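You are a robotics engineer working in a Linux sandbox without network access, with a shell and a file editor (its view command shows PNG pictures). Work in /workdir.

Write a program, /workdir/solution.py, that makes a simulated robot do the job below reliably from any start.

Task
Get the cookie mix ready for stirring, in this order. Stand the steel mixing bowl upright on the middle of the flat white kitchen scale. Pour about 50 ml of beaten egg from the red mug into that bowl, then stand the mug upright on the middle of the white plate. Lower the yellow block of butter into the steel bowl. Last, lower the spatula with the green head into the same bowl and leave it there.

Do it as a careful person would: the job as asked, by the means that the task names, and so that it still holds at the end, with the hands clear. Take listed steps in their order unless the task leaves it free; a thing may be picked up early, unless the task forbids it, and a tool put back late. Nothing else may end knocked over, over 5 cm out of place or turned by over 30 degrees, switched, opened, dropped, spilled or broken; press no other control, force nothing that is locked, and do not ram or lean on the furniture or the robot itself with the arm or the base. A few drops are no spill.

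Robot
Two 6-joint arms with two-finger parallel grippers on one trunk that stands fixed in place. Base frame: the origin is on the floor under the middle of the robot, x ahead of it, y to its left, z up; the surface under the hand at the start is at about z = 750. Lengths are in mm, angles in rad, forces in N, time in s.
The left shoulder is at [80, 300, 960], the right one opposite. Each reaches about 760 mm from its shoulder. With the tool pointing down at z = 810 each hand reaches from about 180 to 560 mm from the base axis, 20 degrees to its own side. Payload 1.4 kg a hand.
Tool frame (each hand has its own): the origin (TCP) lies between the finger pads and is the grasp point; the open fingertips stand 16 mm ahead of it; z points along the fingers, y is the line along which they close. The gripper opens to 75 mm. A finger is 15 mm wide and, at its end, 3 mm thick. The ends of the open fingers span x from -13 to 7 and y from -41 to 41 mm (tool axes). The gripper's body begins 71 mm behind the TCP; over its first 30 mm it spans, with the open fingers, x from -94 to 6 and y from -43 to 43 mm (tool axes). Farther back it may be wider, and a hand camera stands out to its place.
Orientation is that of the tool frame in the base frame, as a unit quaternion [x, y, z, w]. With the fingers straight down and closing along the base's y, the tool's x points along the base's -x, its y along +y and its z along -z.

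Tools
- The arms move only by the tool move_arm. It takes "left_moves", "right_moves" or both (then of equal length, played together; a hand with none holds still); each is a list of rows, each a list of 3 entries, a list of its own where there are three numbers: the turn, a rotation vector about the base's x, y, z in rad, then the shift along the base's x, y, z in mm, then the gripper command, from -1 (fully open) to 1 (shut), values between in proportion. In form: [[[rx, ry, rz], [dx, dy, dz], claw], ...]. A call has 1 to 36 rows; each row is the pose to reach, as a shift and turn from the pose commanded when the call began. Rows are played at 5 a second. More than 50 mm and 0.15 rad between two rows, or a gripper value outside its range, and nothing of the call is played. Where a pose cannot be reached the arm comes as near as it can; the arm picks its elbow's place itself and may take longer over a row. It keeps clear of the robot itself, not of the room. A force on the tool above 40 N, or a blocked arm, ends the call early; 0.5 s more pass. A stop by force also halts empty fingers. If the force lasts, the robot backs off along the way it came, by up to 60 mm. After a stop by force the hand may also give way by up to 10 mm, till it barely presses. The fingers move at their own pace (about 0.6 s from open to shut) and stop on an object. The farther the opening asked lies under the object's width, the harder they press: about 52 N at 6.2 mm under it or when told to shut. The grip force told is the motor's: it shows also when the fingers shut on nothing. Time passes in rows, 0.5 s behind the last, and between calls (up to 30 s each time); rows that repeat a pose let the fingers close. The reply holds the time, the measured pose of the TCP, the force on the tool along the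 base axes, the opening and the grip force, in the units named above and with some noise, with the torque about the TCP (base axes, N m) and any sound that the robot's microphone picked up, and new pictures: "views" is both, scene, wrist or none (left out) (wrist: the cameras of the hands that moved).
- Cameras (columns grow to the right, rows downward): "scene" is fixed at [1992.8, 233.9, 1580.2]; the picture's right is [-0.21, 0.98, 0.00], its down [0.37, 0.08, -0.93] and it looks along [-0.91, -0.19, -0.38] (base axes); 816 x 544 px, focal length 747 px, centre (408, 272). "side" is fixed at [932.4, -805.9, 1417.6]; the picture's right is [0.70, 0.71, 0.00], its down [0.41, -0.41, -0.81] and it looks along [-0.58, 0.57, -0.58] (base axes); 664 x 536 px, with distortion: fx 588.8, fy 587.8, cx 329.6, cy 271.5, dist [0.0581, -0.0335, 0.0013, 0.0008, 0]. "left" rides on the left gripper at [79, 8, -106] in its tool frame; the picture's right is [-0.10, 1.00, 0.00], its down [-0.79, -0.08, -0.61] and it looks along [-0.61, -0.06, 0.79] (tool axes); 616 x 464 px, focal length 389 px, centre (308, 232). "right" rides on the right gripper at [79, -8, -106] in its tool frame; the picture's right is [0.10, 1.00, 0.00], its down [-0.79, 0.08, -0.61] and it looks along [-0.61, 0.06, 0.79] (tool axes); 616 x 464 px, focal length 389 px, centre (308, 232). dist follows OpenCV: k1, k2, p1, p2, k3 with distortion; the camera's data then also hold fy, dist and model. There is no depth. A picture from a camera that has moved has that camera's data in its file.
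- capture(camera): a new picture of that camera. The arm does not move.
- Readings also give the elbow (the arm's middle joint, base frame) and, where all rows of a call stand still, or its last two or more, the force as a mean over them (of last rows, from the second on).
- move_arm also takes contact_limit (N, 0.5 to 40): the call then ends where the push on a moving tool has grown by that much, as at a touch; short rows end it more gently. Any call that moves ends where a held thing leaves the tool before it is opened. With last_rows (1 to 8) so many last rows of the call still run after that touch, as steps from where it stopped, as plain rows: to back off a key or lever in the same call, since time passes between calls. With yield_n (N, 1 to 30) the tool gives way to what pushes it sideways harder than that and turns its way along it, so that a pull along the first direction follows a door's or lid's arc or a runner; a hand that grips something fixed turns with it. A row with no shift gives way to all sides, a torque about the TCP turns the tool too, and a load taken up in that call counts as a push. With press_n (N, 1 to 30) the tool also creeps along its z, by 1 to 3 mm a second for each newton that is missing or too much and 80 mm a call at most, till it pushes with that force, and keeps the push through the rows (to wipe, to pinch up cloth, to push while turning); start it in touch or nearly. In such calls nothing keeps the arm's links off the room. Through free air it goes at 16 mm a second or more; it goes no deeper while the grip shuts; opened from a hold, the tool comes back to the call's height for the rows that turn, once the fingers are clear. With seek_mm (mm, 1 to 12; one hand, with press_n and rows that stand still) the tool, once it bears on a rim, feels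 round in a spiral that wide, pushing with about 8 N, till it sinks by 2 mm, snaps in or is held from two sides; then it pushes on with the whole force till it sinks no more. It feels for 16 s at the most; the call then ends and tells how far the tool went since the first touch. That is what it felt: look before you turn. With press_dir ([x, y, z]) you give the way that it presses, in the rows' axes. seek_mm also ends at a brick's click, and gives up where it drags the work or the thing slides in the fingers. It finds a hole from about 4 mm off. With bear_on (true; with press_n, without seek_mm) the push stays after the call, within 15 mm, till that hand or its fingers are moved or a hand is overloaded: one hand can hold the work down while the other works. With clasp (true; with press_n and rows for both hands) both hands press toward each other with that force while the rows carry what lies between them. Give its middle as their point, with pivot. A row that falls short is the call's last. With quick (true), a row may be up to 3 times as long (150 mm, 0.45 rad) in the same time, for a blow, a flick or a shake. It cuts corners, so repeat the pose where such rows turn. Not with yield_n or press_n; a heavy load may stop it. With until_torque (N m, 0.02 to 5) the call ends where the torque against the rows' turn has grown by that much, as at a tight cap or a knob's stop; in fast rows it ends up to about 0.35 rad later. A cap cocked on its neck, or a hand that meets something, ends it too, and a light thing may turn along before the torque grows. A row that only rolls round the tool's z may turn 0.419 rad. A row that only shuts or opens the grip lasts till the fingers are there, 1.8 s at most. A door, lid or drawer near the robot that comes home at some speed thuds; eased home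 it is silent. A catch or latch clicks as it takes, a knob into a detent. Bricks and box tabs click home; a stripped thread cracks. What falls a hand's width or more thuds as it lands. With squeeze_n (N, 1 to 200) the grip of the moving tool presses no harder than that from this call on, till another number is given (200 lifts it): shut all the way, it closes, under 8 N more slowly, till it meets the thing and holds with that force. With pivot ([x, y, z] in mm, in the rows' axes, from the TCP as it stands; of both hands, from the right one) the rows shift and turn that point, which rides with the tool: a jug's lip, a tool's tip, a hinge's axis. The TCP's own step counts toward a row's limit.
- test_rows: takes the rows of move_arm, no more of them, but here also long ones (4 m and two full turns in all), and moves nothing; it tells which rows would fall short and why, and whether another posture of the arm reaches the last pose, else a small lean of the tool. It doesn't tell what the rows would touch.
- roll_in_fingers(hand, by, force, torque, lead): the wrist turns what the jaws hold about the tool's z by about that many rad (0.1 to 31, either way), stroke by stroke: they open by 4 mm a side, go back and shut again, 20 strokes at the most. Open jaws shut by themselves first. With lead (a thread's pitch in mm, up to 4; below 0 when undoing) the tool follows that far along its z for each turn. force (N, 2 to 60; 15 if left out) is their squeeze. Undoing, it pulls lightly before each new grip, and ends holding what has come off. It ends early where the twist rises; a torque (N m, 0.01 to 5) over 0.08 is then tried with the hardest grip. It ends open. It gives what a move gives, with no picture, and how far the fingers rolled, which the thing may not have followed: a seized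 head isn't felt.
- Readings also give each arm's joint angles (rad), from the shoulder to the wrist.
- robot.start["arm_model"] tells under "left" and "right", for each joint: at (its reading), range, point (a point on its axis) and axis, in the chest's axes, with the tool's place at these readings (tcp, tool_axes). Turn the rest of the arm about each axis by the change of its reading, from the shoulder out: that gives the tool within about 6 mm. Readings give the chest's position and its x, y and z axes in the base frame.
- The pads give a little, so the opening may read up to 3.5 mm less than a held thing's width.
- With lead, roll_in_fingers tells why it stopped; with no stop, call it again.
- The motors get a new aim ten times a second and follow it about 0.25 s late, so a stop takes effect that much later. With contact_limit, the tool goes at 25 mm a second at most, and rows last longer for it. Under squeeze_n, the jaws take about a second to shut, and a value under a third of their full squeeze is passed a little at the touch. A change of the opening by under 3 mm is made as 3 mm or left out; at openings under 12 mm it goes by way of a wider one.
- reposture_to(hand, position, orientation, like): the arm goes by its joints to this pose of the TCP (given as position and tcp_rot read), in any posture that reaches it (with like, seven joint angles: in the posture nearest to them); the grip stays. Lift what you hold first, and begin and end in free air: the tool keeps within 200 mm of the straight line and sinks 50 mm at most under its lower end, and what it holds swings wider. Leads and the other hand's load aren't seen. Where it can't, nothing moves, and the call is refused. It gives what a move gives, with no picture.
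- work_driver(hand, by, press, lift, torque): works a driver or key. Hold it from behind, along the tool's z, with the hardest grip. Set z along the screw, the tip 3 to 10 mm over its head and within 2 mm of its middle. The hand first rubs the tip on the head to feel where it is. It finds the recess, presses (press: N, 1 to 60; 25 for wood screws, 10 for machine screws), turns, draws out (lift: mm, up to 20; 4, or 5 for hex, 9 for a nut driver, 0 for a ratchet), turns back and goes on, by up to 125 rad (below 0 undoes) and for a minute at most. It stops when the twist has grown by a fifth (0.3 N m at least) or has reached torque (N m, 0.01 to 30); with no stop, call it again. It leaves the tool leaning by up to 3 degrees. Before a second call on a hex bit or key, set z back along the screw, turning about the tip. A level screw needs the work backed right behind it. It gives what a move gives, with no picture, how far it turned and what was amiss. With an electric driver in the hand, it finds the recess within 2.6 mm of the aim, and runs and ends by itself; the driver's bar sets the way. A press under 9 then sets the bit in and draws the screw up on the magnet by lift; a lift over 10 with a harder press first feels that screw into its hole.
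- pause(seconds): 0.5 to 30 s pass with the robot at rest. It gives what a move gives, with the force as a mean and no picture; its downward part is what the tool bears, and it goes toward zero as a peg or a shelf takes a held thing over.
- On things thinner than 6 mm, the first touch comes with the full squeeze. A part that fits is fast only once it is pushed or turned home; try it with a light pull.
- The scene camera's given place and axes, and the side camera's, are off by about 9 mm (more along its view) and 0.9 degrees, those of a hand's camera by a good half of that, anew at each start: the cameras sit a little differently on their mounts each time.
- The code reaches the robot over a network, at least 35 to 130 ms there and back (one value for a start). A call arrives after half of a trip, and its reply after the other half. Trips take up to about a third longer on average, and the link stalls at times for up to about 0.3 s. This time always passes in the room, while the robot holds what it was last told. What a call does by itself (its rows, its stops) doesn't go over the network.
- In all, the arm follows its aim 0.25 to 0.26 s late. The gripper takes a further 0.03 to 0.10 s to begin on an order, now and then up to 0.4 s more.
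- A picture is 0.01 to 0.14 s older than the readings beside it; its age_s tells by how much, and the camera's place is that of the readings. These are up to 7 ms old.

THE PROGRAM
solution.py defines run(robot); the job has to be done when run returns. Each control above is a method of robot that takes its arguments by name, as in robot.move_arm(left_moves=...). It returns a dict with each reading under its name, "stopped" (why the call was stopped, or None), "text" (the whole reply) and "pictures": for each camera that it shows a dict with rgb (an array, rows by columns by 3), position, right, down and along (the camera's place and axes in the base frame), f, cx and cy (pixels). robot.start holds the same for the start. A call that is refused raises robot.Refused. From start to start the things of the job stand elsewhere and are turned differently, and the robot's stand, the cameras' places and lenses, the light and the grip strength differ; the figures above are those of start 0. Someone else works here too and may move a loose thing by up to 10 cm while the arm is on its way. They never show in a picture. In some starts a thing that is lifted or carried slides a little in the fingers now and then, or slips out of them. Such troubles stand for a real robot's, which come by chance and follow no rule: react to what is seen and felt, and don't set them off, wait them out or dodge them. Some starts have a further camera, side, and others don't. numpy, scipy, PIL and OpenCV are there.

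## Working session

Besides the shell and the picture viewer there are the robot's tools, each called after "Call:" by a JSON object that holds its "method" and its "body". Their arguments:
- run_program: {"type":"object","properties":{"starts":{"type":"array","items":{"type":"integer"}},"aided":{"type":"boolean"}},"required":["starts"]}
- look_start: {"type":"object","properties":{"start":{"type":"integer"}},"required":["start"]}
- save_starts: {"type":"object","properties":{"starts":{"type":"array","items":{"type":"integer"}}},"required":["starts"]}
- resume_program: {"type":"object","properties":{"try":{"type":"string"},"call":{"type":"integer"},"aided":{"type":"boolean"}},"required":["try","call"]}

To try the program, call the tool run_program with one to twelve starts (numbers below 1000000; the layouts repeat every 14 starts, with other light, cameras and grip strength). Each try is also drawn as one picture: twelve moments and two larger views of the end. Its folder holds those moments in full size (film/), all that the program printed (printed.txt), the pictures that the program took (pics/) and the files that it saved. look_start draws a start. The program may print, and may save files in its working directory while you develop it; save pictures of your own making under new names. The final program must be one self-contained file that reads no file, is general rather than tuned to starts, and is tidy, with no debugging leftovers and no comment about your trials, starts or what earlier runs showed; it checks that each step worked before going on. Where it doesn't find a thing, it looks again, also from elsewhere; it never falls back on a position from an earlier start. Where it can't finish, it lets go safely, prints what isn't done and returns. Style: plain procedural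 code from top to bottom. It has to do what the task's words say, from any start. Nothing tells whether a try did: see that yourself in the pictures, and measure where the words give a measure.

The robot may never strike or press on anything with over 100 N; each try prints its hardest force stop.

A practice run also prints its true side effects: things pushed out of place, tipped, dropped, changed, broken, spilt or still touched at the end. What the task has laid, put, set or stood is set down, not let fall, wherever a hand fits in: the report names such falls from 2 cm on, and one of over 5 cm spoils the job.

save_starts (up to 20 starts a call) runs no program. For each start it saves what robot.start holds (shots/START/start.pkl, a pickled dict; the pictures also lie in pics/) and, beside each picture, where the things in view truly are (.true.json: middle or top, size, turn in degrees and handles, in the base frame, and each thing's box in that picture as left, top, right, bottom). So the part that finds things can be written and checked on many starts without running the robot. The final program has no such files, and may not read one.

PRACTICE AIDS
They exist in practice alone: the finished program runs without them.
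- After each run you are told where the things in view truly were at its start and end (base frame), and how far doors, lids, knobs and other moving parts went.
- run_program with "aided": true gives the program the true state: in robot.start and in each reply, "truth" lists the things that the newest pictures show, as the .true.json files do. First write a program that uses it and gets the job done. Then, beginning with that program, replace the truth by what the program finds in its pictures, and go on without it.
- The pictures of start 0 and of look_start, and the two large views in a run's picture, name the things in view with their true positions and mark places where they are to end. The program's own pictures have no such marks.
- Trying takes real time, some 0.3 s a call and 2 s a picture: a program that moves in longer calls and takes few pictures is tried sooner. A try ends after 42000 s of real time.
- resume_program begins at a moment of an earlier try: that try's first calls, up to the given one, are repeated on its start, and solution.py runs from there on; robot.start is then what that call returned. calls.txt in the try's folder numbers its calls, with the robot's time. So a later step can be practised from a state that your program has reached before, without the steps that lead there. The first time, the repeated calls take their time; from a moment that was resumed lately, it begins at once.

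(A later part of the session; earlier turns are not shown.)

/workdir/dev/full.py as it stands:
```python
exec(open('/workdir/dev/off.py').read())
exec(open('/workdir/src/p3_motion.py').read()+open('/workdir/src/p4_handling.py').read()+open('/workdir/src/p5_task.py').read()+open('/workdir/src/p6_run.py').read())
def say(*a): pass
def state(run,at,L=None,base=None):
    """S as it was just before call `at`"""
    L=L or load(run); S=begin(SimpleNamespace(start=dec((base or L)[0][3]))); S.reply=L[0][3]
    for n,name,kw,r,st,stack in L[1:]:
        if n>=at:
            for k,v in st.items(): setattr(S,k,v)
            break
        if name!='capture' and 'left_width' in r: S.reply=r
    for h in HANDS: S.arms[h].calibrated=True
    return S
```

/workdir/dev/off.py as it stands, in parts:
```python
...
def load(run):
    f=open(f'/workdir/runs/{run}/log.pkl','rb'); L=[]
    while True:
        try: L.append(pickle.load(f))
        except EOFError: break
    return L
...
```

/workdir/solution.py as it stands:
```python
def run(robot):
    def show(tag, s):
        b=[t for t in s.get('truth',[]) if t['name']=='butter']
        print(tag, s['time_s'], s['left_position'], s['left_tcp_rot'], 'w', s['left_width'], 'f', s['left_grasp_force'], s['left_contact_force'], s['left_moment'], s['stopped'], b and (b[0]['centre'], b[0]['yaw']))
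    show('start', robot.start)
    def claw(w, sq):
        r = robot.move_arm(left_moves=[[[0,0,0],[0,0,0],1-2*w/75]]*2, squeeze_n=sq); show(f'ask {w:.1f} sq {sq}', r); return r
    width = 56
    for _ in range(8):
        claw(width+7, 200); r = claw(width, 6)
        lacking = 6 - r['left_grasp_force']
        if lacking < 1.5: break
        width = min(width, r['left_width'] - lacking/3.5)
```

```bash
cd /workdir && for d in runs/01[7-9]_* runs/02[0-5]_* runs/027_*; do echo "== $d"; cut -c1-700 $d/printed.txt | head -10; done 2>&1 | head -120; for d in runs/025_* runs/027_* runs/022_*; do echo "== $d"; tail -22 $d/solution.py | cut -c1-200; done
```

```text
== runs/017_start1007
5 72 53.5/3>53.5/3 53.3/4>53.3/4 52.1/8>52.1/8 49.7/16>49.9/8 50.9/4>50.9/5 50.6/5>50.6/5
3 72 50.6/5>50.6/5 50.6/5>50.6/5 50.6/5>50.6/5 50.6/5>50.6/5 51.4/3>51.4/3 50.9/4>50.9/4
4 72 50.9/5>50.9/5 50.9/5>50.9/5 50.6/5>50.6/5 50.6/5>50.6/5 50.6/5>50.6/5 51.4/3>51.4/3
5 60 50.2/7>50.2/8 50.9/4>50.9/4 50.9/4>50.6/5 51.4/3>51.4/3 51.1/4>51.1/4 50.9/5>50.9/5
3 60 50.6/5>50.6/5 51.4/3>51.4/3 50.9/4>50.9/4 51.6/3>51.6/2 50.6/5>50.6/5 50.6/5>50.6/5
2 72 50.6/6>50.6/5 51.4/3>51.4/2 50.9/4>50.9/4 50.9/4>50.9/5 50.6/5>50.6/5 50.6/5>50.6/5
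== runs/018_start1007
2 3>53.5/3.0 (lift 9 butter z 776.0 tilt 2 w 53.5) 3>53.3/3.7 (lift 10 butter z 777.0 tilt 1 w 53.3) 2>53.8/3.0 2>54.0/2.0 3>53.5/2.7 2>54.0/2.0
3 9>52.1/7.0 (lift 9 butter z 776.0 tilt 1 w 52.1) 2>53.5/2.4 (lift 8 butter z 770.0 tilt 2 w 53.3) 4>53.0/3.9 2>53.5/2.6 9>51.8/6.5 2>53.3/2.1 5>52.3/4.8 17>50.6/6.2 6>50.9/6.3 5>51.1/5.2 5>51.1/5.2 3>51.8/3.6
3.5 4>51.6/4.2 2>52.1/2.7 6>51.1/5.3 6>51.1/5.3 3>51.8/3.6 4>51.6/4.5 3>52.1/3.1 4>51.6/3.3 4>51.4/4.0 3>52.1/2.7
4 5>51.1/4.8 4>51.6/3.7 4>51.6/4.4 5>51.4/4.5 2>52.1/2.6 3>51.8/3.0 4>51.6/4.1 5>51.4/3.9 3>52.1/2.3 5>51.1/5.1
== runs/019_start1007
53 5 0 53.5/3.2>53.5/3.0 53.3/4.0>53.3/3.7 52.1/7.9>52.1/7.9 52.1/7.8>52.1/8.6 52.1/8.3>52.1/8.9 51.6/10.9>51.6/11.1
52.3 5 0 53.3/3.2>53.3/4.4 52.1/7.9>52.1/7.7 52.1/8.6>52.1/8.3 51.6/11.4>51.6/10.9 53.3/4.1>53.3/3.9 52.1/8.2>52.1/7.4 52.6/5.8>52.6/5.5 53.3/3.9>53.3/3.4 52.3/6.6>52.3/7.1 52.8/5.8>52.8/5.6
52.3 200 0 52.1/9.0>52.1/8.1 51.8/9.5>51.8/9.5 52.8/5.4>52.8/5.2 52.3/7.0>52.3/7.0
52.6 5 4.5 52.1/7.5>52.1/7.7 52.1/8.5>52.1/8.1 52.6/6.0>52.6/6.0 53.3/3.9>53.3/4.0 52.1/8.2>52.1/7.8 52.6/6.0>52.6/5.8 53.3/3.6>53.3/3.7 52.1/8.8>52.1/7.9 52.1/7.8>52.1/8.2 52.8/5.7>52.8/5.6 53.3/3.8>53.3/4.3 52.8/5.9>52.8/5.7 52.3/7.3>52.3/7.1 52.1/8.2>52.1/8.6 52.8/5.6>52.8/5.1 53.3/3.4>53.3/3.5
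== runs/020_start1011
53.3 5.5 5.5 0>0.0/8 0>0.0/23 0>0.0/43 0>0.0/0 0>0.0/19 0>0.0/20 0>0.0/44 0>0.0/25 0>0.0/0 0>0.0/44 0>0.0/15 0>0.0/44 0>0.0/16 0>0.0/42 0>0.0/7 0>0.0/0 0>0.0/31 0>0.0/0 0>0.0/39 0>0.0/0 0>0.0/0 0>0.0/17 0>0.0/3 0>0.0/30
54 5.5 5.5 0>0.0/0 0>0.0/0 0>0.0/44 0>0.0/32 0>0.0/16 0>0.0/16 0>0.0/1 0>0.0/14 0>0.0/44 0>0.0/40 0>0.0/10 0>0.0/4 0>0.0/0 0>0.0/0 0>0.0/43 0>0.0/43 0>0.0/22 0>0.0/1 0>0.3/0 0>0.0/0 0>0.0/0 0>0.0/4 0>0.0/0 0>0.0/26
== runs/021_start1011
53.3 5.5 5.5 7>52.2/6 5>52.5/5 3>50.2/17 0>50.5/7 0>48.7/21 0>50.2/5 0>50.2/5 0>50.8/4 0>48.1/6 0>48.1/11 0>49.9/4 0>49.9/4 0>47.6/19 0>49.6/5 0>49.0/6 0>49.0/8 0>49.6/4 0>49.6/5 0>49.6/5 0>48.1/12 0>49.9/4 0>49.6/4 0>49.3/5 0>49.9/3
54 5.5 5.5 0>48.4/9 0>49.6/5 0>48.7/8 0>48.1/21 0>49.9/4 0>49.6/4 0>49.6/5 0>47.8/20 0>49.0/6 0>49.0/6 0>49.3/6 0>48.4/10 0>49.9/4 0>49.3/5 0>49.9/4 0>49.6/4 0>49.6/4 0>49.3/6 0>49.3/5 0>48.1/12 0>48.1/10 0>48.7/8 0>49.0/6 0>48.4/10
== runs/022_start1011
72 53.5 200 52.5/5 52.5/5 52.5/5 53.6/0 53.6/0 53.6/0 53.6/0 53.6/0 53.6/0 53.6/0
72 53 200 52.8/0 52.8/0 52.8/0 52.8/0 52.8/0 52.8/0 52.8/0 52.8/0 52.8/0 52.8/0 52.8/0 52.8/0 52.8/0 52.8/0
58 53 200 52.8/0 52.8/0 52.8/0 52.8/0 52.8/0 52.8/0 52.8/0 52.8/0 52.8/0 52.8/0 52.8/0 52.8/0
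72 52.5 200 52.8/0 52.8/0 52.8/0 52.8/0 52.8/0 52.8/0 52.8/0 52.8/0 52.8/0 52.8/0
72 53 9 53.6/0 52.8/0 52.8/0 52.8/0 52.8/0 52.8/0 52.8/0 52.8/0 53.6/0 52.8/0 52.8/0 52.8/0
58 53 9 54.8/0 53.6/0 54.8/0 54.8/0 53.6/0 53.6/0 54.8/0 53.6/0 54.8/0 54.8/0
72 53 200 52.8/0 52.8/0 52.8/0
== runs/023_start1011
72 54.2 4 54.2/2 53.6/2 53.1/3 53.6/2 53.4/3 54.5/1 53.9/2 54.2/1 54.5/1 53.9/2 53.9/1 53.4/3 53.9/2 53.4/3 53.9/3 53.4/3
72 53.6 4 53.6/2 53.4/4 52.5/5 53.1/3 52.5/6 53.9/2 53.4/3 53.6/2 53.4/4 52.5/5 53.1/4 53.6/3 53.1/3 53.6/2 53.9/2 53.4/3 52.5/5 53.1/3 53.6/2 53.4/4
72 53 4 53.1/2 52.8/5 53.1/4 53.1/3 51.3/9 51.9/7 52.5/6 52.2/6 53.6/3 53.1/3 52.5/5 52.2/7 53.6/2 53.1/3 53.6/2 53.1/4 51.3/10 51.9/7 53.4/3 53.1/3
60 53 4 53.6/2 53.1/3 53.6/2 53.1/4 52.5/6 51.9/7 53.4/3 53.1/4 53.6/2 53.1/4 52.5/5 53.1/3 51.3/10 52.5/5
72 52.4 4 52.2/6 53.6/3 52.2/7 53.6/3 53.1/4 53.6/3 53.1/3 53.6/2 53.4/4 51.3/10 52.8/5 53.4/3 52.5/5 53.1/3
== runs/024_start25
72 53.5 7 54.0/7(z 773 tilt 9 53.3/2) 57.5/5(z 768 tilt 0 54.2/3) 53.5/1 52.9/2 51.9/5 53.3/1 53.5/1 53.6/1 53.8/1 53.1/2 53.3/2 53.6/1
72 53 7 53.1/2(z 768 tilt 0 52.6/0) 53.3/2(z 768 tilt 0 53.1/0) 53.2/0 53.2/1 53.2/0 53.2/0 53.3/0 53.3/0 53.3/0 53.3/0 53.3/0 54.3/0
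72 52.5 7 53.3/0(z 768 tilt 0 53.3/0) 53.3/0(z 768 tilt 0 53.3/0) 53.5/0 53.5/0 53.6/0 52.6/0 53.8/0 52.6/0
72 53.5 7 52.6/1(z 768 tilt 0 52.6/0) 52.8/0(z 768 tilt 0 52.8/0) 52.8/0
== runs/025_start1011
72 53.5 7 52.5/6(z 786 tilt 1 52.5/6) 53.1/4(z 787 tilt 1 53.1/4) 53.6/2 52.5/6 53.9/2 53.4/4 52.8/5 53.4/3 53.6/3 53.4/4 52.5/6 53.1/4
72 53 7 52.5/6(z 788 tilt 1 52.5/5) 53.1/3(z 768 tilt 0 53.1/3) 57.1/6 56.3/6 54.2/5 53.6/6 53.4/7 53.1/4 53.1/6 53.4/5 52.8/4 56.0/7
72 52.5 7 56.0/6(z 768 tilt 0 52.2/7) 53.1/6(z 768 tilt 0 52.8/4) 51.9/8 52.5/5 52.8/4 52.5/6 52.2/6 52.5/5
72 53.5 7 53.1/4(z 786 tilt 4 53.1/3) 53.6/2(z 779 tilt 13 53.6/2) 53.1/3
== runs/027_start25
55.9/6.6 in 2s up 52.2/6.1 [307.0, 180.0, 773.0] tilt 9 STOP | down [306.0, 178.0, 768.0] tilt 0 [-1.  0. -0.]
56.1/6.2 in 2s up 52.4/6.1 [303.0, 181.0, 773.0] tilt 9 STOP | down [302.0, 179.0, 768.0] tilt 0 [ 0. -0. -2.]
57.0/5.4 in 2s up 53.1/4.2 [299.0, 183.0, 780.0] tilt 14  | down [303.0, 179.0, 768.0] tilt 0 [ 6. -1.  6.]
55.4/6.5 in 2s up 53.3/4.3 [298.0, 183.0, 771.0] tilt 8 STOP | down [298.0, 182.0, 768.0] tilt 0 [ 1. -1. -1.]
57.3/4.9 in 2s up 52.9/4.6 [295.0, 186.0, 773.0] tilt 10 STOP | down [294.0, 184.0, 768.0] tilt 0 [-1.  1. -1.]
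56.1/7.3 in 2s up 52.1/7.8 [291.0, 187.0, 774.0] tilt 10 STOP | down [291.0, 185.0, 768.0] tilt 0 [-1. -0. -0.]
57.1/4.7 in 2s up 52.9/4.0 [290.0, 189.0, 774.0] tilt 11 STOP | down [289.0, 186.0, 768.0] tilt 0 [ 0.  0. -1.]
55.9/10.1 in 2s up 51.8/8.6 [288.0, 190.0, 775.0] tilt 11 STOP | down [288.0, 188.0, 768.0] tilt 0 [-1.  0.  3.]
58.0/4.9 in 2s up 52.1/7.9 [289.0, 191.0, 775.0] tilt 11 STOP | down [289.0, 188.0, 768.0] tilt 0 [-1.  0. -2.]
== runs/025_start1011
    d = dict(vars(S)); d.pop('robot'); pickle.dump((S.robot.n, d), open(f'ck_{name}.pkl', 'wb')); say('CHECKPOINT', name, S.robot.n)
def restore(robot, path):
    global DEVS
    n, d = pickle.load(open(path, 'rb')); DEVS = SimpleNamespace(robot=Rec(robot), **d); DEVS.robot.n = n; return DEVS
def run(robot):
    z=[0,0,0]
    def claw(c,n=2,**k):
        r=robot.move_arm(left_moves=[[z,z,c]]*n,**k); return f"{r['left_width']:.1f}/{r['left_grasp_force']:.0f}"
    for o,w,sq,n in [(72,53.5,7,12),(72,53,7,12),(72,52.5,7,8),(72,53.5,7,3)]:
        row=[]
        for k in range(n):
            claw(claw_for(o),squeeze_n=200)
            s=claw(claw_for(w),squeeze_n=sq)
            if k<2:
                c=claw_for(w)
                q=robot.move_arm(left_moves=[[z,[0,0,3*i],c] for i in range(1,10)]+[[z,[0,0,27],c]]*8)
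                t=[t for t in robot.capture(camera='left')['truth'] if t['name']=='butter'][0]
                s+=f"(z {t['centre'][2]:.0f} tilt {t['tilt']} {q['left_width']}/{q['left_grasp_force']:.0f})"
                robot.move_arm(left_moves=[[z,[0,0,-3*i],c] for i in range(1,10)])
            row.append(s)
        print(o,w,sq,*row)
    claw(claw_for(72),squeeze_n=200)
== runs/027_start25
        for t in r.get('truth', []):
            if t['name'] == TN[n]: say('   TRUE', n, t['centre'], 'yaw', t['yaw'], 'tilt', t['tilt'], t['foot_top_z'])
def checkpoint(S, name):
    d = dict(vars(S)); d.pop('robot'); pickle.dump((S.robot.n, d), open(f'ck_{name}.pkl', 'wb')); say('CHECKPOINT', name, S.robot.n)
def restore(robot, path):
    global DEVS
    n, d = pickle.load(open(path, 'rb')); DEVS = SimpleNamespace(robot=Rec(robot), **d); DEVS.robot.n = n; return DEVS
def run(robot):
    z=[0,0,0]; S=SimpleNamespace(robot=robot,reply=robot.start,arms={'left':SimpleNamespace(claw=0)})
    def tr():
        t=[t for t in robot.capture(camera='left')['truth'] if t['name']=='butter'][0]; return f"{t['centre']} tilt {t['tilt']}"
    def wf(): return f"{S.reply['left_width']:.1f}/{S.reply['left_grasp_force']:.1f}"
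    home=np.array(robot.start['left_position'])
    for k in range(9):
        t0=S.reply['time_s']; w=pinch_softly(S,'left',52.5); s=f"{wf()} in {S.reply['time_s']-t0:.0f}s"; c=S.arms['left'].claw
        S.reply=robot.move_arm(left_moves=[[z,[0,0,3*i],c] for i in range(1,11)]+[[z,[0,0,30],c]]*10); s+=f" up {wf()} {tr()} {'STOP' if S.reply['stopped'] else ''}"
        d=home-S.reply['left_position']+[0,0,-1]
        S.reply=robot.move_arm(left_moves=[[z,(d*i/8).tolist(),c] for i in range(1,9)])
        set_claw(S,'left',claw_for(72))
        d=home-S.reply['left_position']
        S.reply=robot.move_arm(left_moves=[[z,d.tolist(),claw_for(72)]]*2)
        print(s,'| down',tr(),np.round(S.reply['left_position']-home))
== runs/022_start1011
    DEVS = _begin(robot); return DEVS
def truth(S, *names, cam='scene'):
    r = S.robot.capture(camera=cam)
    for n in names:
        for t in r.get('truth', []):
            if t['name'] == TN[n]: say('   TRUE', n, t['centre'], 'yaw', t['yaw'], 'tilt', t['tilt'], t['foot_top_z'])
def checkpoint(S, name):
    d = dict(vars(S)); d.pop('robot'); pickle.dump((S.robot.n, d), open(f'ck_{name}.pkl', 'wb')); say('CHECKPOINT', name, S.robot.n)
def restore(robot, path):
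    global DEVS
    n, d = pickle.load(open(path, 'rb')); DEVS = SimpleNamespace(robot=Rec(robot), **d); DEVS.robot.n = n; return DEVS
def run(robot):
    z=[0,0,0]
    def claw(c,n=2,**k):
        r=robot.move_arm(left_moves=[[z,z,c]]*n,**k); return f"{r['left_width']:.1f}/{r['left_grasp_force']:.0f}"
    for o,w,sq,n in [(72,53.5,200,10),(72,53,200,14),(58,53,200,12),(72,52.5,200,10),(72,53,9,12),(58,53,9,10),(72,53,200,3)]:
        row=[]
        for k in range(n):
            claw(claw_for(o),squeeze_n=200)
            row.append(claw(claw_for(w),squeeze_n=sq))
        print(o,w,sq,*row)
    claw(claw_for(72),squeeze_n=200)
```

```bash
cd /workdir && tail -14 runs/019_start1007/solution.py | cut -c1-160; cat > solution.py <<'E'
def run(robot):
    z=[0,0,0]; t=[robot.start['time_s']]
    def claw(w,sq,n=2):
        r=robot.move_arm(left_moves=[[z,z,1-2*w/75]]*n,squeeze_n=sq); dt=r['time_s']-t[0]; t[0]=r['time_s']
        return f"{r['left_width']:.1f}/{r['left_grasp_force']:.1f}"+('*' if dt>1.5 else '')
    claw(62,200)
    for up,w,n in [(3.3,55,5),(3.3,54.4,6),(3.3,54.0,8),(3.3,53.6,10),(3.3,53.2,12),(3.3,52.8,10),(3.3,53.6,3)]:
        row=[]
        for k in range(n):
            a=claw(w+up,200); row.append(a.split('/')[0]+'>'+claw(w,200))
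        print(up,w,*row)
    claw(72,200)
E
```

```text
    n, d = pickle.load(open(path, 'rb')); DEVS = SimpleNamespace(robot=Rec(robot), **d); DEVS.robot.n = n; return DEVS
def run(robot):
    z=[0,0,0]
    def claw(c,n=2,**k):
        r=robot.move_arm(left_moves=[[z,z,c]]*n,**k); return f"{r['left_width']:.1f}/{r['left_grasp_force']:.1f}"
    for w,sq,then,n in [(53,5,0,6),(52.3,5,0,10),(52.3,200,0,4),(52.6,5,4.5,16)]:
        row=[]
        for k in range(n):
            claw(claw_for(72),squeeze_n=200)
            s=claw(claw_for(w),squeeze_n=sq)
            s+='>'+(claw(1,squeeze_n=then) if then else claw(claw_for(w),3))
            row.append(s)
        print(w,sq,then,*row)
    claw(claw_for(72),squeeze_n=200)
```

Call:
{"method": "resume_program", "body": {"try": "035_start31019", "call": 31, "aided": true}}

```text
start 31019: the program ran to its end; ended at 167 s after 110 calls; force stops 0; side effects: none; picture: runs/039_start31019/film.png
truly, at the start (base frame, mm): steel mixing bowl middle [520.0, 200.0, 801.0], turned -90.0 degrees; kitchen scale pan top [348.0, 50.0, 768.0], turned -90.0 degrees; mug middle [299.0, -165.0, 797.0], turned -106.0 degrees; side plate middle [302.0, -405.0, 761.0], turned 118.0 degrees; butter middle [308.0, 226.0, 768.0], turned 13.0 degrees; silicone spatula middle [349.0, 452.0, 756.0], turned 52.0 degrees; lid middle [520.0, 420.0, 853.0], turned -80.0 degrees; choc spread jar middle [520.0, 420.0, 805.0], turned -80.0 degrees; kitchen scale middle [330.0, 50.0, 759.0], turned -90.0 degrees; checked tea towel middle [629.0, -157.0, 752.0], its own corners [[570.0, -345.0, 751.0], [569.0, -344.0, 753.0], [824.0, -185.0, 753.0], [825.0, -186.0, 751.0]], 51% lying open; wooden spoon middle [630.0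, -425.0, 758.0], turned 2.0 degrees; kitchen scale tare button middle [244.0, -5.0, 769.0], slid to -0.0 (shut 0.0, open 2.0); salt drum lid middle [764.0, 305.0, 928.0], turned -65.0 degrees; salt drum middle [764.0, 305.0, 840.0], turned -65.0 degrees; teaspoon middle [300.0, 700.0, 757.0], turned -90.0 degrees; tablespoon middle [760.0, -356.0, 754.0], turned -174.0 degrees
truly, at the end (base frame, mm): steel mixing bowl middle [520.0, 200.0, 801.0], turned -90.0 degrees; kitchen scale pan top [348.0, 50.0, 768.0], turned -90.0 degrees; mug middle [299.0, -165.0, 797.0], turned -106.0 degrees; side plate middle [302.0, -405.0, 761.0], turned 118.0 degrees; butter middle [308.0, 229.0, 768.0], turned 13.0 degrees; silicone spatula middle [349.0, 452.0, 756.0], turned 52.0 degrees; kitchen scale middle [330.0, 50.0, 759.0], turned -90.0 degrees; kitchen scale tare button middle [244.0, -5.0, 769.0], slid to -0.0 (shut 0.0, open 2.0); choc spread jar middle [520.0, 420.0, 805.0], turned -80.0 degrees; lid middle [520.0, 420.0, 853.0], turned -80.0 degrees; wooden spoon middle [630.0, -425.0, 758.0], turned 2.0 degrees; teaspoon middle [300.0, 700.0, 757.0], turned -90.0 degrees
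truly, parts that move: kitchen scale tare button slides from 0 (shut) to 2 (open) mm: -0 at the start, -0 to -0 on the way, -0 at the end
3.3 55 58.1>55.1/0.2 58.1>55.1/0.3 58.1>55.1/0.6 58.1>55.4/0.4 58.1>55.4/0.5
3.3 54.4 58.1>54.4/0.9 57.5>54.7/0.9 57.5>54.7/0.4 57.8>54.7/0.0 57.5>54.7/0.1 57.5>54.7/0.0
3.3 54.0 57.5>53.7/0.2 57.5>53.7/0.0 57.5>53.7/0.0 57.5>53.7/0.0 57.5>53.7/0.0 57.5>53.7/0.0 57.5>53.7/0.1 57.5>53.7/0.1
3.3 53.6 56.4>53.7/0.0 56.4>53.7/0.1 56.4>53.7/0.0 56.4>53.7/0.1 56.4>53.7/0.1 56.4>53.7/0.3 56.8>53.7/0.0 56.8>53.7/0.0 56.8>53.7/0.8 56.8>53.7/0.4
3.3 53.2 56.8>52.7/0.1 56.8>52.7/0.3 56.8>52.7/0.0 56.8>52.7/0.0 56.8>52.7/0.3 56.8>52.7/0.0 56.8>52.7/0.0 56.8>52.7/0.0 56.8>52.7/0.1 56.8>52.7/0.1 56.8>52.7/0.1 56.8>52.7/0.1
3.3 52.8 55.8>52.7/0.0* 55.8>52.7/0.0 55.8>52.7/0.1 55.8>53.0/0.3 55.8>53.0/0.2 55.8>53.0/0.3 55.8>53.0/0.1 55.8>53.0/0.2 55.8>53.0/0.1 55.8>53.0/0.0
3.3 53.6 56.8>54.1/0.1 56.8>54.1/0.0 56.8>54.1/0.0
```

```bash
cd /workdir && cat > solution.py <<'E'
def run(robot):
    z=[0,0,0]; t=[robot.start['time_s']]
    def claw(w,sq,n=2):
        r=robot.move_arm(left_moves=[[z,z,1-2*w/75]]*n,squeeze_n=sq); dt=r['time_s']-t[0]; t[0]=r['time_s']
        return f"{r['left_width']:.1f}/{r['left_grasp_force']:.1f}"+('*' if dt>1.5 else '')
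    def tr():
        b=[t for t in robot.capture(camera='left')['truth'] if t['name']=='butter'][0]; return {k:b[k] for k in b if k not in('name','box')}
    def lift(w):
        c=1-2*w/75
        r=robot.move_arm(left_moves=[[z,[0,0,3*i],c] for i in range(1,6)]+[[z,[0,0,15],c]]*3); b=tr()
        s=f"(up {r['left_position'][2]} {r['left_width']}/{r['left_grasp_force']} z {b['centre']})"
        r=robot.move_arm(left_moves=[[z,[0,0,-3*i],c] for i in range(1,6)]); t[0]=r['time_s']; return s
    print(tr())
    claw(62,200)
    for up,w,sq,n in [(3.3,55,200,1),(3.3,54,200,2),(3.3,53.2,200,3),(3.3,52.6,200,3),(7,53.4,6,3),(3.3,53.2,200,3),(7,53.4,200,3),(3.3,52.0,200,3)]:
        row=[]
        for k in range(n):
            a=claw(w+up,200); row.append(a.split('/')[0]+'>'+claw(w,sq))
        print(up,w,sq,*row,lift(w))
    claw(72,200); print(tr())
E
```

```text
(no output)
```

Call:
{"method": "resume_program", "body": {"try": "035_start31019", "call": 31, "aided": true}}

```text
start 31019: the program ran to its end; ended at 132 s after 70 calls; force stops 0; side effects: none; picture: runs/040_start31019/film.png
truly, at the start (base frame, mm): steel mixing bowl middle [520.0, 200.0, 801.0], turned -90.0 degrees; kitchen scale pan top [348.0, 50.0, 768.0], turned -90.0 degrees; mug middle [299.0, -165.0, 797.0], turned -106.0 degrees; side plate middle [302.0, -405.0, 761.0], turned 118.0 degrees; butter middle [308.0, 226.0, 768.0], turned 13.0 degrees; silicone spatula middle [349.0, 452.0, 756.0], turned 52.0 degrees; lid middle [520.0, 420.0, 853.0], turned -80.0 degrees; choc spread jar middle [520.0, 420.0, 805.0], turned -80.0 degrees; kitchen scale middle [330.0, 50.0, 759.0], turned -90.0 degrees; checked tea towel middle [629.0, -157.0, 752.0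], its own corners [[570.0, -345.0, 751.0], [569.0, -344.0, 753.0], [824.0, -185.0, 753.0], [825.0, -186.0, 751.0]], 51% lying open; wooden spoon middle [630.0, -425.0, 758.0], turned 2.0 degrees; kitchen scale tare button middle [244.0, -5.0, 769.0], slid to -0.0 (shut 0.0, open 2.0); salt drum lid middle [764.0, 305.0, 928.0], turned -65.0 degrees; salt drum middle [764.0, 305.0, 840.0], turned -65.0 degrees; teaspoon middle [300.0, 700.0, 757.0], turned -90.0 degrees; tablespoon middle [760.0, -356.0, 754.0], turned -174.0 degrees
truly, at the end (base frame, mm): steel mixing bowl middle [520.0, 200.0, 801.0], turned -90.0 degrees; kitchen scale pan top [348.0, 50.0, 768.0], turned -90.0 degrees; mug middle [299.0, -165.0, 797.0], turned -106.0 degrees; side plate middle [302.0, -405.0, 761.0], turned 118.0 degrees; butter middle [305.0, 231.0, 768.0], turned 13.0 degrees; silicone spatula middle [349.0, 452.0, 756.0], turned 52.0 degrees; kitchen scale middle [330.0, 50.0, 759.0], turned -90.0 degrees; kitchen scale tare button middle [244.0, -5.0, 769.0], slid to -0.0 (shut 0.0, open 2.0); choc spread jar middle [520.0, 420.0, 805.0], turned -80.0 degrees; lid middle [520.0, 420.0, 853.0], turned -80.0 degrees; wooden spoon middle [630.0, -425.0, 758.0], turned 2.0 degrees; teaspoon middle [300.0, 700.0, 757.0], turned -90.0 degrees
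truly, parts that move: kitchen scale tare button slides from 0 (shut) to 2 (open) mm: -0 at the start, -0 to -0 on the way, -0 at the end
{'centre': [308.0, 226.0, 768.0], 'size': [100.0, 55.0, 36.0], 'yaw': 13.0, 'tilt': 0, 'foot_top_z': [750.0, 786.0]}
3.3 55 200 58.1>55.1/0.6 (up 782.8 55.1/0.7 z [306.0, 229.0, 768.0])
3.3 54 200 58.1>54.1/0.2* 57.1>54.1/0.0 (up 783.1 54.1/0.1 z [306.0, 229.0, 768.0])
3.3 53.2 200 57.1>53.0/0.0 56.1>53.0/0.0 56.1>53.0/0.1 (up 783.3 53.0/0.1 z [306.0, 231.0, 768.0])
3.3 52.6 200 56.1>52.0/0.1 56.1>52.4/0.1 56.1>52.4/0.1 (up 782.7 52.4/0.0 z [305.0, 231.0, 768.0])
7 53.4 6 60.2>53.0/0.2 60.2>54.4/0.0 60.5>53.4/0.1 (up 783.7 53.4/0.0 z [305.0, 231.0, 768.0])
3.3 53.2 200 56.4>53.4/0.0 56.4>53.4/0.4 56.4>53.4/0.0 (up 783.4 53.4/0.0 z [305.0, 231.0, 768.0])
7 53.4 200 60.5>53.4/0.0 60.5>53.4/0.1 60.5>53.4/0.0 (up 783.9 53.4/0.0 z [305.0, 231.0, 768.0])
3.3 52.0 200 53.7>53.7/0.3 53.7>53.4/0.2 53.4>53.4/0.1 (up 783.8 53.4/0.1 z [305.0, 231.0, 768.0])
{'centre': [305.0, 231.0, 768.0], 'size': [100.0, 55.0, 36.0], 'yaw': 13.0, 'tilt': 0, 'foot_top_z': [750.0, 786.0]}
```

```bash
cd /workdir && ls runs/040_start31019/pics/ | grep png | tail -12; python3 - <<'E'
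import cv2,glob,numpy as np
fs=sorted(glob.glob('/workdir/runs/040_start31019/pics/*_left.png'))[-10:]
ims=[cv2.resize(cv2.imread(f)[90:330,130:490],None,fx=1.4,fy=1.4,interpolation=cv2.INTER_CUBIC) for f in [fs[0],fs[1],fs[3],fs[4],fs[8],fs[9]]]
cv2.imwrite('/workdir/tmp/m.png',np.vstack([np.hstack(ims[:3]),np.hstack(ims[3:])]))
E
python3 - <<'E'
exec(open('/workdir/dev/full.py').read())
for d in sorted(glob.glob('runs/02[68]_*')+glob.glob('runs/03[0124]_*')):
    run=d.split('/')[1]
    if not os.path.exists(d+'/log.pkl'): continue
    L=load(run); out=[]
    for n,name,kw,r,st,stack in L:
        if name=='move_arm' and 'pinch_softly' in stack and kw.get('squeeze_n')==6:
            out.append(f"[{n}] {(1-kw['left_moves'][0][2])*37.5:.1f}:{r['left_width']}/{r['left_grasp_force']}")
    print(run,*out)
E
```

```text
041_left.png
047_left.png
055_left.png
066_left.png
077_left.png
088_left.png
099_left.png
110_left.png
120_left.png
123_left.png
026_start2003 [36] 52.5:51.8/7.7 [209] 52.5:51.8/7.4
026_start2005 [182] 52.5:51.8/7.6
026_start2009 [210] 52.5:52.0/6.9
026_start2011
026_start2012 [189] 52.5:51.8/7.3
026_start2013 [34] 52.5:52.9/0.0 [36] 51.2:50.0/1.6 [38] 48.7:48.4/5.0 [210] 52.5:52.7/0.5 [212] 51.1:51.7/0.1 [214] 50.0:49.1/2.2 [216] 48.0:47.7/6.8
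028_start2006
028_start2011 [30] 52.5:52.0/7.7 [201] 52.5:51.3/10.8
028_start2013 [34] 52.5:54.4/6.0 [49] 52.5:54.0/0.0 [51] 52.3:52.9/0.8 [53] 51.4:52.0/0.1 [55] 50.3:49.3/1.9 [57] 48.1:47.9/6.3 [221] 52.5:53.8/0.0 [223] 52.1:51.8/0.0 [225] 50.1:49.3/2.6 [227] 48.3:47.9/7.1
030_start2013
031_start2006 [298] 56.0:55.7/0.1 [300] 54.0:52.8/4.3 [302] 52.3:51.8/7.7 [331] 56.0:55.8/0.0 [333] 54.1:54.1/1.7 [335] 52.9:52.6/5.3
031_start2013 [201] 56.0:56.0/0.0 [203] 54.3:54.2/1.8 [205] 53.0:51.8/7.1
031_start2025 [31] 56.0:56.0/0.2 [33] 54.3:54.2/1.4 [35] 52.9:52.5/5.1 [202] 56.0:56.5/0.1 [204] 54.8:54.8/0.5 [206] 53.2:52.5/5.4
032_start2017 [29] 56.0:57.1/0.1 [31] 55.4:56.0/0.2 [33] 54.3:54.2/1.1 [35] 52.8:51.8/6.7 [53] 56.0:56.9/0.2 [55] 55.2:55.1/0.6 [57] 53.6:52.6/4.3 [59] 52.1:52.4/5.5
032_start2027 [33] 56.0:56.0/0.0 [35] 54.3:54.2/1.7 [37] 53.0:52.0/7.3 [53] 56.0:56.0/0.3 [55] 54.4:54.2/1.3 [57] 52.9:52.5/5.0
032_start2041 [44] 56.0:56.0/0.1 [46] 54.3:54.2/0.9 [48] 52.7:51.9/7.3
032_start25 [33] 56.0:56.0/0.4 [35] 54.4:54.3/1.4 [37] 53.0:52.6/5.5 [53] 56.0:56.6/0.1 [55] 54.9:54.7/0.9 [57] 53.2:52.4/6.8
034_start31002 [197] 56.0:56.0/0.0 [199] 54.3:54.3/1.1 [201] 52.9:51.9/7.0
```

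View /workdir/tmp/m.png

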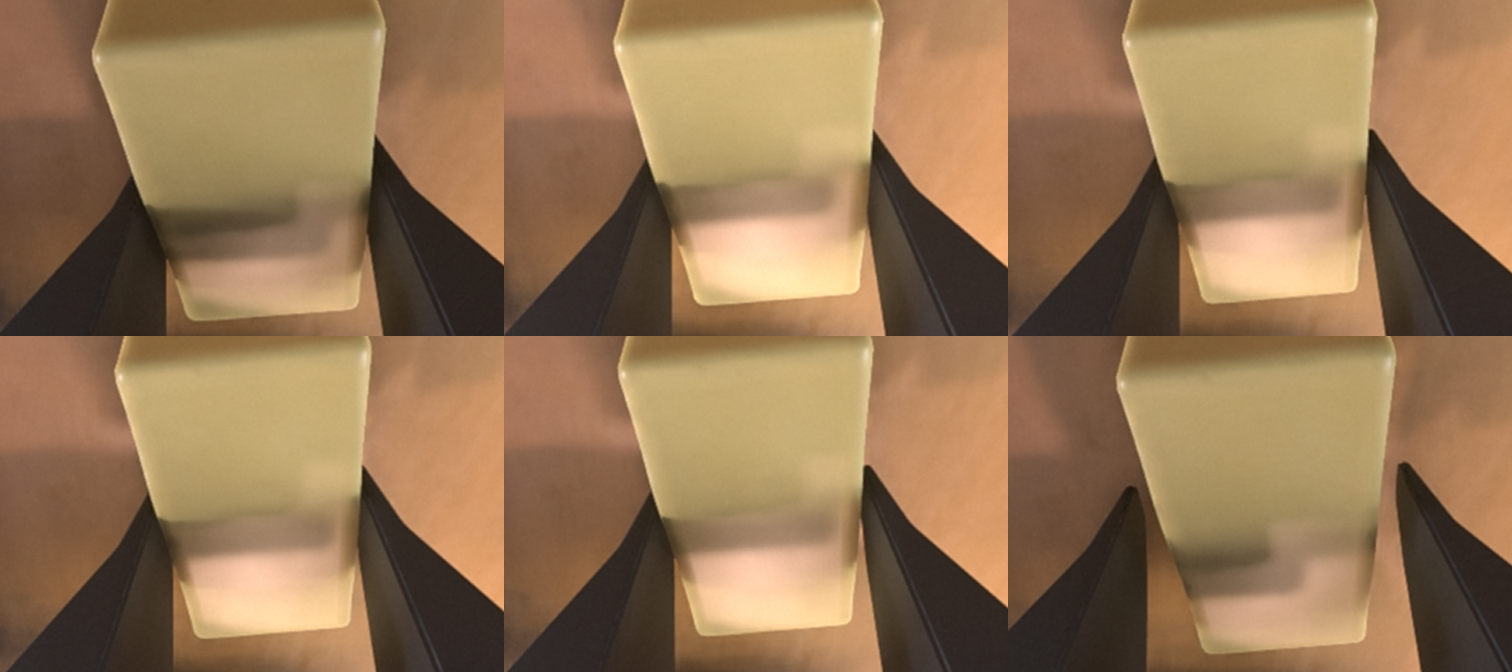

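```bash
cd /workdir && cat > solution.py <<'E'
def run(robot):
    z=[0,0,0]; t=[robot.start['time_s']]
    def claw(w,sq,n=2):
        r=robot.move_arm(left_moves=[[z,z,1-2*w/75]]*n,squeeze_n=sq); dt=r['time_s']-t[0]; t[0]=r['time_s']
        return f"{r['left_width']:.1f}/{r['left_grasp_force']:.1f}"+(f'({dt:.1f})' if dt>1.45 else '')
    for up,w,sq,n in [(7,54.5,2,3),(7,53.2,2,10),(7,53.2,3,14),(7,53.2,4,14),(7,53.2,5,14),(7,53.2,6,14)]:
        row=[]
        for k in range(n):
            claw(w+up,200); row.append(claw(w,sq))
        print(up,w,sq,*row)
    claw(72,200)
E
```

```text
(no output)
```

Call:
{"method": "resume_program", "body": {"try": "035_start31019", "call": 31}}

```text
start 31019: the program ran to its end; ended at 223 s after 139 calls; force stops 0; side effects: butter broken; picture: runs/041_start31019/film.png
truly, at the start (base frame, mm): steel mixing bowl middle [520.0, 200.0, 801.0], turned -90.0 degrees; kitchen scale pan top [348.0, 50.0, 768.0], turned -90.0 degrees; mug middle [299.0, -165.0, 797.0], turned -106.0 degrees; side plate middle [302.0, -405.0, 761.0], turned 118.0 degrees; butter middle [308.0, 226.0, 768.0], turned 13.0 degrees; silicone spatula middle [349.0, 452.0, 756.0], turned 52.0 degrees; lid middle [520.0, 420.0, 853.0], turned -80.0 degrees; choc spread jar middle [520.0, 420.0, 805.0], turned -80.0 degrees; kitchen scale middle [330.0, 50.0, 759.0], turned -90.0 degrees; checked tea towel middle [629.0, -157.0, 752.0], its own corners [[570.0, -345.0, 751.0], [569.0, -344.0, 753.0], [824.0, -185.0, 753.0], [825.0, -186.0, 751.0]], 51% lying open; wooden spoon middle [630.0, -425.0, 758.0], turned 2.0 degrees; kitchen scale tare button middle [244.0, -5.0, 769.0], slid to -0.0 (shut 0.0, open 2.0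); salt drum lid middle [764.0, 305.0, 928.0], turned -65.0 degrees; salt drum middle [764.0, 305.0, 840.0], turned -65.0 degrees; teaspoon middle [300.0, 700.0, 757.0], turned -90.0 degrees; tablespoon middle [760.0, -356.0, 754.0], turned -174.0 degrees
truly, at the end (base frame, mm): steel mixing bowl middle [520.0, 200.0, 801.0], turned -90.0 degrees; kitchen scale pan top [348.0, 50.0, 768.0], turned -90.0 degrees; mug middle [299.0, -165.0, 797.0], turned -106.0 degrees; side plate middle [302.0, -405.0, 761.0], turned 118.0 degrees; butter middle [308.0, 228.0, 768.0], turned 13.0 degrees; silicone spatula middle [349.0, 452.0, 756.0], turned 52.0 degrees; kitchen scale middle [330.0, 50.0, 759.0], turned -90.0 degrees; kitchen scale tare button middle [244.0, -5.0, 769.0], slid to -0.0 (shut 0.0, open 2.0); choc spread jar middle [520.0, 420.0, 805.0], turned -80.0 degrees; lid middle [520.0, 420.0, 853.0], turned -80.0 degrees; wooden spoon middle [630.0, -425.0, 758.0], turned 2.0 degrees
truly, parts that move: kitchen scale tare button slides from 0 (shut) to 2 (open) mm: -0 at the start, -0 to -0 on the way, -0 at the end
7 54.5 2 55.1/0.4 54.4/0.9 54.4/1.1
7 53.2 2 54.1/2.4 53.4/3.3 52.7/4.8 54.1/2.4 53.4/2.3 52.4/5.2(1.6) 52.4/4.4(1.7) 52.4/4.6(1.7) 52.7/4.4 54.1/1.7
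7 53.2 3 52.4/4.9 53.7/2.2(1.5) 53.4/2.8 53.7/2.8 51.3/8.1 51.3/8.6 51.3/8.7 53.4/3.2 52.7/4.5 52.7/5.1(1.6) 51.3/8.2 52.7/3.7 53.4/2.2 52.4/4.6
7 53.2 4 52.7/4.4 52.0/5.7 53.7/2.7 52.0/5.6 53.4/2.5 52.0/6.3 53.4/2.3 52.0/6.0 53.4/2.9 52.7/4.1 52.0/5.6 53.4/2.8 52.7/3.8 52.0/6.0
7 53.2 5 53.4/2.8 52.0/5.8 52.4/4.5 52.0/6.0 53.4/2.5 52.0/5.6 53.4/2.7 52.0/5.6 52.4/4.9 52.0/6.8 53.4/2.5 52.0/5.9 53.4/2.3 52.7/4.6
7 53.2 6 52.4/5.5 53.7/2.5 52.4/5.4 52.0/6.3 52.4/5.0 52.4/5.1 52.0/6.7 52.4/4.7 52.0/6.2 53.4/2.6 52.4/5.5 53.4/0.1(1.8) 53.4/0.0 54.4/0.0
```

```bash
cd /workdir && cat > solution.py <<'E'
def run(robot):
    z=[0,0,0]; t=[robot.start['time_s']]; s=[1]
    robot.move_arm(left_moves=[[z,[0,0,20*i],1-2*72/75] for i in range(1,6)])
    def claw(w,sq,n=2,go=False):
        s[0]*=-1 if go else 1
        r=robot.move_arm(left_moves=[[z,[0,0,2*s[0]*go],1-2*w/75]]*n,squeeze_n=sq); dt=r['time_s']-t[0]; t[0]=r['time_s']
        return f"{r['left_width']:.0f}"+(f'({dt:.1f})' if dt>0.6+0.2*n+0.2 else '')
    for sq in (1,2,3,4,5,6,8,200):
        row=[]
        for n in (1,1,3,3,6):
            claw(72,200); row.append(claw(10,sq,n,True))
        print(sq,*row)
    for sq,osq,n in ((6,200,60),(2,200,40)):
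        row=[]
        for k in range(n):
            claw(72,osq); row.append(claw(10,sq,1,True))
        print(sq,osq,*row)
    claw(72,200)
E
```

```text
(no output)
```

Call:
{"method": "resume_program", "body": {"try": "035_start31019", "call": 31}}

```text
start 31019: the program ran to its end; ended at 406 s after 282 calls; force stops 0; side effects: none; picture: runs/042_start31019/film.png
truly, at the start (base frame, mm): steel mixing bowl middle [520.0, 200.0, 801.0], turned -90.0 degrees; kitchen scale pan top [348.0, 50.0, 768.0], turned -90.0 degrees; mug middle [299.0, -165.0, 797.0], turned -106.0 degrees; side plate middle [302.0, -405.0, 761.0], turned 118.0 degrees; butter middle [308.0, 226.0, 768.0], turned 13.0 degrees; silicone spatula middle [349.0, 452.0, 756.0], turned 52.0 degrees; lid middle [520.0, 420.0, 853.0], turned -80.0 degrees; choc spread jar middle [520.0, 420.0, 805.0], turned -80.0 degrees; kitchen scale middle [330.0, 50.0, 759.0], turned -90.0 degrees; checked tea towel middle [629.0, -157.0, 752.0], its own corners [[570.0, -345.0, 751.0], [569.0, -344.0, 753.0], [824.0, -185.0, 753.0], [825.0, -186.0, 751.0]], 51% lying open; wooden spoon middle [630.0, -425.0, 758.0], turned 2.0 degrees; kitchen scale tare button middle [244.0, -5.0, 769.0], slid to -0.0 (shut 0.0, open 2.0); salt drum lid middle [764.0, 305.0, 928.0], turned -65.0 degrees; salt drum middle [764.0, 305.0, 840.0], turned -65.0 degrees; teaspoon middle [300.0, 700.0, 757.0], turned -90.0 degrees; tablespoon middle [760.0, -356.0, 754.0], turned -174.0 degrees
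truly, at the end (base frame, mm): steel mixing bowl middle [520.0, 200.0, 801.0], turned -90.0 degrees; kitchen scale pan top [348.0, 50.0, 768.0], turned -90.0 degrees; mug middle [299.0, -165.0, 797.0], turned -106.0 degrees; side plate middle [302.0, -405.0, 761.0], turned 118.0 degrees; butter middle [308.0, 226.0, 768.0], turned 13.0 degrees; silicone spatula middle [349.0, 452.0, 756.0], turned 52.0 degrees; kitchen scale middle [330.0, 50.0, 759.0], turned -90.0 degrees; kitchen scale tare button middle [244.0, -5.0, 769.0], slid to -0.0 (shut 0.0, open 2.0); lid middle [520.0, 420.0, 853.0], turned -80.0 degrees; choc spread jar middle [520.0, 420.0, 805.0], turned -80.0 degrees; wooden spoon middle [630.0, -425.0, 758.0], turned 2.0 degrees
truly, parts that move: kitchen scale tare button slides from 0 (shut) to 2 (open) mm: -0 at the start, -0 to -0 on the way, -0 at the end
1 56(1.3) 62 56 58 47
2 56(1.3) 62 57 58 47
3 62 56(1.3) 57 57 47
4 56(1.3) 56(1.3) 57 56 47
5 63 53(1.4) 56 56 46
6 62 53(1.4) 51(1.6) 54 47
8 56(1.3) 62 58 61 47
200 10(1.4) 10 10 10 10
6 200 55(1.3) 54(1.3) 56(1.3) 62 53(1.5) 54(1.4) 56(1.4) 56(1.3) 55(1.3) 56(1.3) 50(1.6) 56(1.3) 63 63 54(1.3) 62 62 56(1.3) 62 53(1.5) 62 56(1.3) 54(1.4) 62 62 56(1.3) 57(1.3) 54(1.4) 62 62 56(1.3) 62 62 59(1.2) 56(1.3) 62 56(1.3) 62 56(1.4) 56(1.3) 62 62 62 47(1.9) 63 56(1.3) 56(1.3) 56(1.3) 62 56(1.3) 56(1.3) 56(1.4) 58(1.3) 56(1.3) 63 56(1.3) 63 55(1.5) 54(1.4) 56(1.4)
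2 200 56(1.3) 56(1.4) 57(1.3) 54(1.4) 56(1.3) 59(1.3) 56(1.4) 56(1.3) 56(1.4) 51(1.6) 56(1.4) 56(1.3) 56(1.4) 51(1.6) 63 58(1.3) 56(1.3) 56(1.4) 56(1.3) 62 56(1.3) 56(1.3) 63 56(1.4) 58(1.4) 60 56(1.4) 56(1.3) 58(1.3) 58(1.3) 62 56(1.4) 56(1.4) 56(1.3) 54(1.4) 56(1.3) 53(1.5) 56(1.3) 64 53(1.4)
```

```bash
cd /workdir && cat > solution.py <<'E'
def run(robot):
    z=[0,0,0]; t=[robot.start['time_s']]
    def claw(w,sq,n=2):
        r=robot.move_arm(left_moves=[[z,z,1-2*w/75]]*n,squeeze_n=sq); dt=r['time_s']-t[0]; t[0]=r['time_s']
        return r['left_width'],r['left_grasp_force'],dt,r['stopped']
    for up,w,sq,osq,n in [(7,53.2,4,200,70),(15,53.2,4,200,40),(15,53.2,6,200,40),(7,53.2,6,6,40),(7,53.2,6,200,40)]:
        row=[]; lim=1.5+(up-7)/16
        for k in range(n):
            o=claw(w+up,osq); a,f,dt,st=claw(w,sq)
            row.append(f"{a:.1f}/{f:.0f}"+(f'({dt:.1f})' if dt>lim else '')+(f'[o{o[2]:.1f}]' if o[2]>1.5 else '')+('STOP' if st else ''))
            if a+f/3.5<53.6: break
        print(up,w,sq,osq,*row)
        if a+f/3.5<53.6: break
    claw(72,200)
E
```

```text
(no output)
```

Call:
{"method": "resume_program", "body": {"try": "035_start31019", "call": 31}}

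```text
start 31019: the program ran to its end; ended at 67 s after 13 calls; force stops 0; side effects: none; picture: runs/043_start31019/film.png
truly, at the start (base frame, mm): steel mixing bowl middle [520.0, 200.0, 801.0], turned -90.0 degrees; kitchen scale pan top [348.0, 50.0, 768.0], turned -90.0 degrees; mug middle [299.0, -165.0, 797.0], turned -106.0 degrees; side plate middle [302.0, -405.0, 761.0], turned 118.0 degrees; butter middle [308.0, 226.0, 768.0], turned 13.0 degrees; silicone spatula middle [349.0, 452.0, 756.0], turned 52.0 degrees; lid middle [520.0, 420.0, 853.0], turned -80.0 degrees; choc spread jar middle [520.0, 420.0, 805.0], turned -80.0 degrees; kitchen scale middle [330.0, 50.0, 759.0], turned -90.0 degrees; checked tea towel middle [629.0, -157.0, 752.0], its own corners [[570.0, -345.0, 751.0], [569.0, -344.0, 753.0], [824.0, -185.0, 753.0], [825.0, -186.0, 751.0]], 51% lying open; wooden spoon middle [630.0, -425.0, 758.0], turned 2.0 degrees; kitchen scale tare button middle [244.0, -5.0, 769.0], slid to -0.0 (shut 0.0, open 2.0); salt drum lid middle [764.0, 305.0, 928.0], turned -65.0 degrees; salt drum middle [764.0, 305.0, 840.0], turned -65.0 degrees; teaspoon middle [300.0, 700.0, 757.0], turned -90.0 degrees; tablespoon middle [760.0, -356.0, 754.0], turned -174.0 degrees
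truly, at the end (base frame, mm): steel mixing bowl middle [520.0, 200.0, 801.0], turned -90.0 degrees; kitchen scale pan top [348.0, 50.0, 768.0], turned -90.0 degrees; mug middle [299.0, -165.0, 797.0], turned -106.0 degrees; side plate middle [302.0, -405.0, 761.0], turned 118.0 degrees; butter middle [308.0, 227.0, 768.0], turned 13.0 degrees; silicone spatula middle [349.0, 452.0, 756.0], turned 52.0 degrees; kitchen scale middle [330.0, 50.0, 759.0], turned -90.0 degrees; kitchen scale tare button middle [244.0, -5.0, 769.0], slid to -0.0 (shut 0.0, open 2.0); choc spread jar middle [520.0, 420.0, 805.0], turned -80.0 degrees; lid middle [520.0, 420.0, 853.0], turned -80.0 degrees; wooden spoon middle [630.0, -425.0, 758.0], turned 2.0 degrees
truly, parts that move: kitchen scale tare button slides from 0 (shut) to 2 (open) mm: -0 at the start, -0 to -0 on the way, -0 at the end
7 53.2 4 200 52.4/5 52.0/6STOP 53.4/2 52.0/6STOP 53.4/2 52.0/6
```

```bash
cd /workdir && sed -i 's/if a+f\/3.5<53.6: break/if a+f\/2.5<53.2 or (f<0.7 and a<53.9): break/' solution.py && grep -c "2.5<53.2" solution.py
```

```text
2
```

Call:
{"method": "resume_program", "body": {"try": "035_start31019", "call": 31}}

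```text
start 31019: the program ran to its end; ended at 331 s after 209 calls; force stops 0; side effects: butter broken; picture: runs/044_start31019/film.png
truly, at the start (base frame, mm): steel mixing bowl middle [520.0, 200.0, 801.0], turned -90.0 degrees; kitchen scale pan top [348.0, 50.0, 768.0], turned -90.0 degrees; mug middle [299.0, -165.0, 797.0], turned -106.0 degrees; side plate middle [302.0, -405.0, 761.0], turned 118.0 degrees; butter middle [308.0, 226.0, 768.0], turned 13.0 degrees; silicone spatula middle [349.0, 452.0, 756.0], turned 52.0 degrees; lid middle [520.0, 420.0, 853.0], turned -80.0 degrees; choc spread jar middle [520.0, 420.0, 805.0], turned -80.0 degrees; kitchen scale middle [330.0, 50.0, 759.0], turned -90.0 degrees; checked tea towel middle [629.0, -157.0, 752.0], its own corners [[570.0, -345.0, 751.0], [569.0, -344.0, 753.0], [824.0, -185.0, 753.0], [825.0, -186.0, 751.0]], 51% lying open; wooden spoon middle [630.0, -425.0, 758.0], turned 2.0 degrees; kitchen scale tare button middle [244.0, -5.0, 769.0], slid to -0.0 (shut 0.0, open 2.0); salt drum lid middle [764.0, 305.0, 928.0], turned -65.0 degrees; salt drum middle [764.0, 305.0, 840.0], turned -65.0 degrees; teaspoon middle [300.0, 700.0, 757.0], turned -90.0 degrees; tablespoon middle [760.0, -356.0, 754.0], turned -174.0 degrees
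truly, at the end (base frame, mm): steel mixing bowl middle [520.0, 200.0, 801.0], turned -90.0 degrees; kitchen scale pan top [348.0, 50.0, 768.0], turned -90.0 degrees; mug middle [299.0, -165.0, 797.0], turned -106.0 degrees; side plate middle [302.0, -405.0, 761.0], turned 118.0 degrees; butter middle [308.0, 228.0, 768.0], turned 13.0 degrees; silicone spatula middle [349.0, 452.0, 756.0], turned 52.0 degrees; kitchen scale middle [330.0, 50.0, 759.0], turned -90.0 degrees; kitchen scale tare button middle [244.0, -5.0, 769.0], slid to -0.0 (shut 0.0, open 2.0); choc spread jar middle [520.0, 420.0, 805.0], turned -80.0 degrees; lid middle [520.0, 420.0, 853.0], turned -80.0 degrees; wooden spoon middle [630.0, -425.0, 758.0], turned 2.0 degrees
truly, parts that move: kitchen scale tare button slides from 0 (shut) to 2 (open) mm: -0 at the start, -0 to -0 on the way, -0 at the end
7 53.2 4 200 52.4/5 52.0/6STOP 53.4/2 52.0/6STOP 53.4/2 52.0/6 53.4/2 52.0/6STOP 53.4/2 52.0/6 52.4/5 52.0/7STOP 53.4/3 52.0/6 53.4/3 52.0/6STOP 53.4/3 52.0/6STOP 53.4/2 52.0/6 53.4/2 52.0/6 53.4/3 52.0/6STOP 53.4/2 52.0/6 52.4/5 52.7/4 52.7/4 53.4/3 52.0/6STOP 52.4/5 52.0/6 52.4/5 52.0/6STOP 53.4/2 52.0/6 52.4/5 52.0/6 52.4/5 52.4/4(1.6) 52.0/6 53.4/2 52.0/6 53.4/3 52.0/7 53.4/2 52.7/4 52.0/5 53.7/2 52.0/6 53.4/2 52.7/5(1.6) 52.0/6 52.4/5 52.0/6STOP 52.4/5 52.7/5 52.0/6 53.4/2 52.0/6 52.4/5 52.0/7STOP 52.4/5 52.7/4 52.7/4 52.0/5 53.7/3 52.0/6 52.4/5
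15 53.2 4 200 52.0/6STOP 52.7/4 52.7/4 52.7/4(2.1) 52.7/4 52.7/4(2.1) 52.7/4 52.7/4 52.7/5(2.1) 53.0/3STOP 52.0/6STOP 52.7/4 52.7/5(2.1) 53.4/3 52.0/6 53.4/3 53.0/3 53.0/4 52.7/4 52.7/4 52.7/4 52.7/4 52.7/4 52.7/4(2.1) 53.4/4 53.7/2 52.4/6 53.0/4 52.7/4(2.1) 52.7/4 52.7/4(2.1) 53.4/3STOP 51.3/7STOP 52.7/0
```

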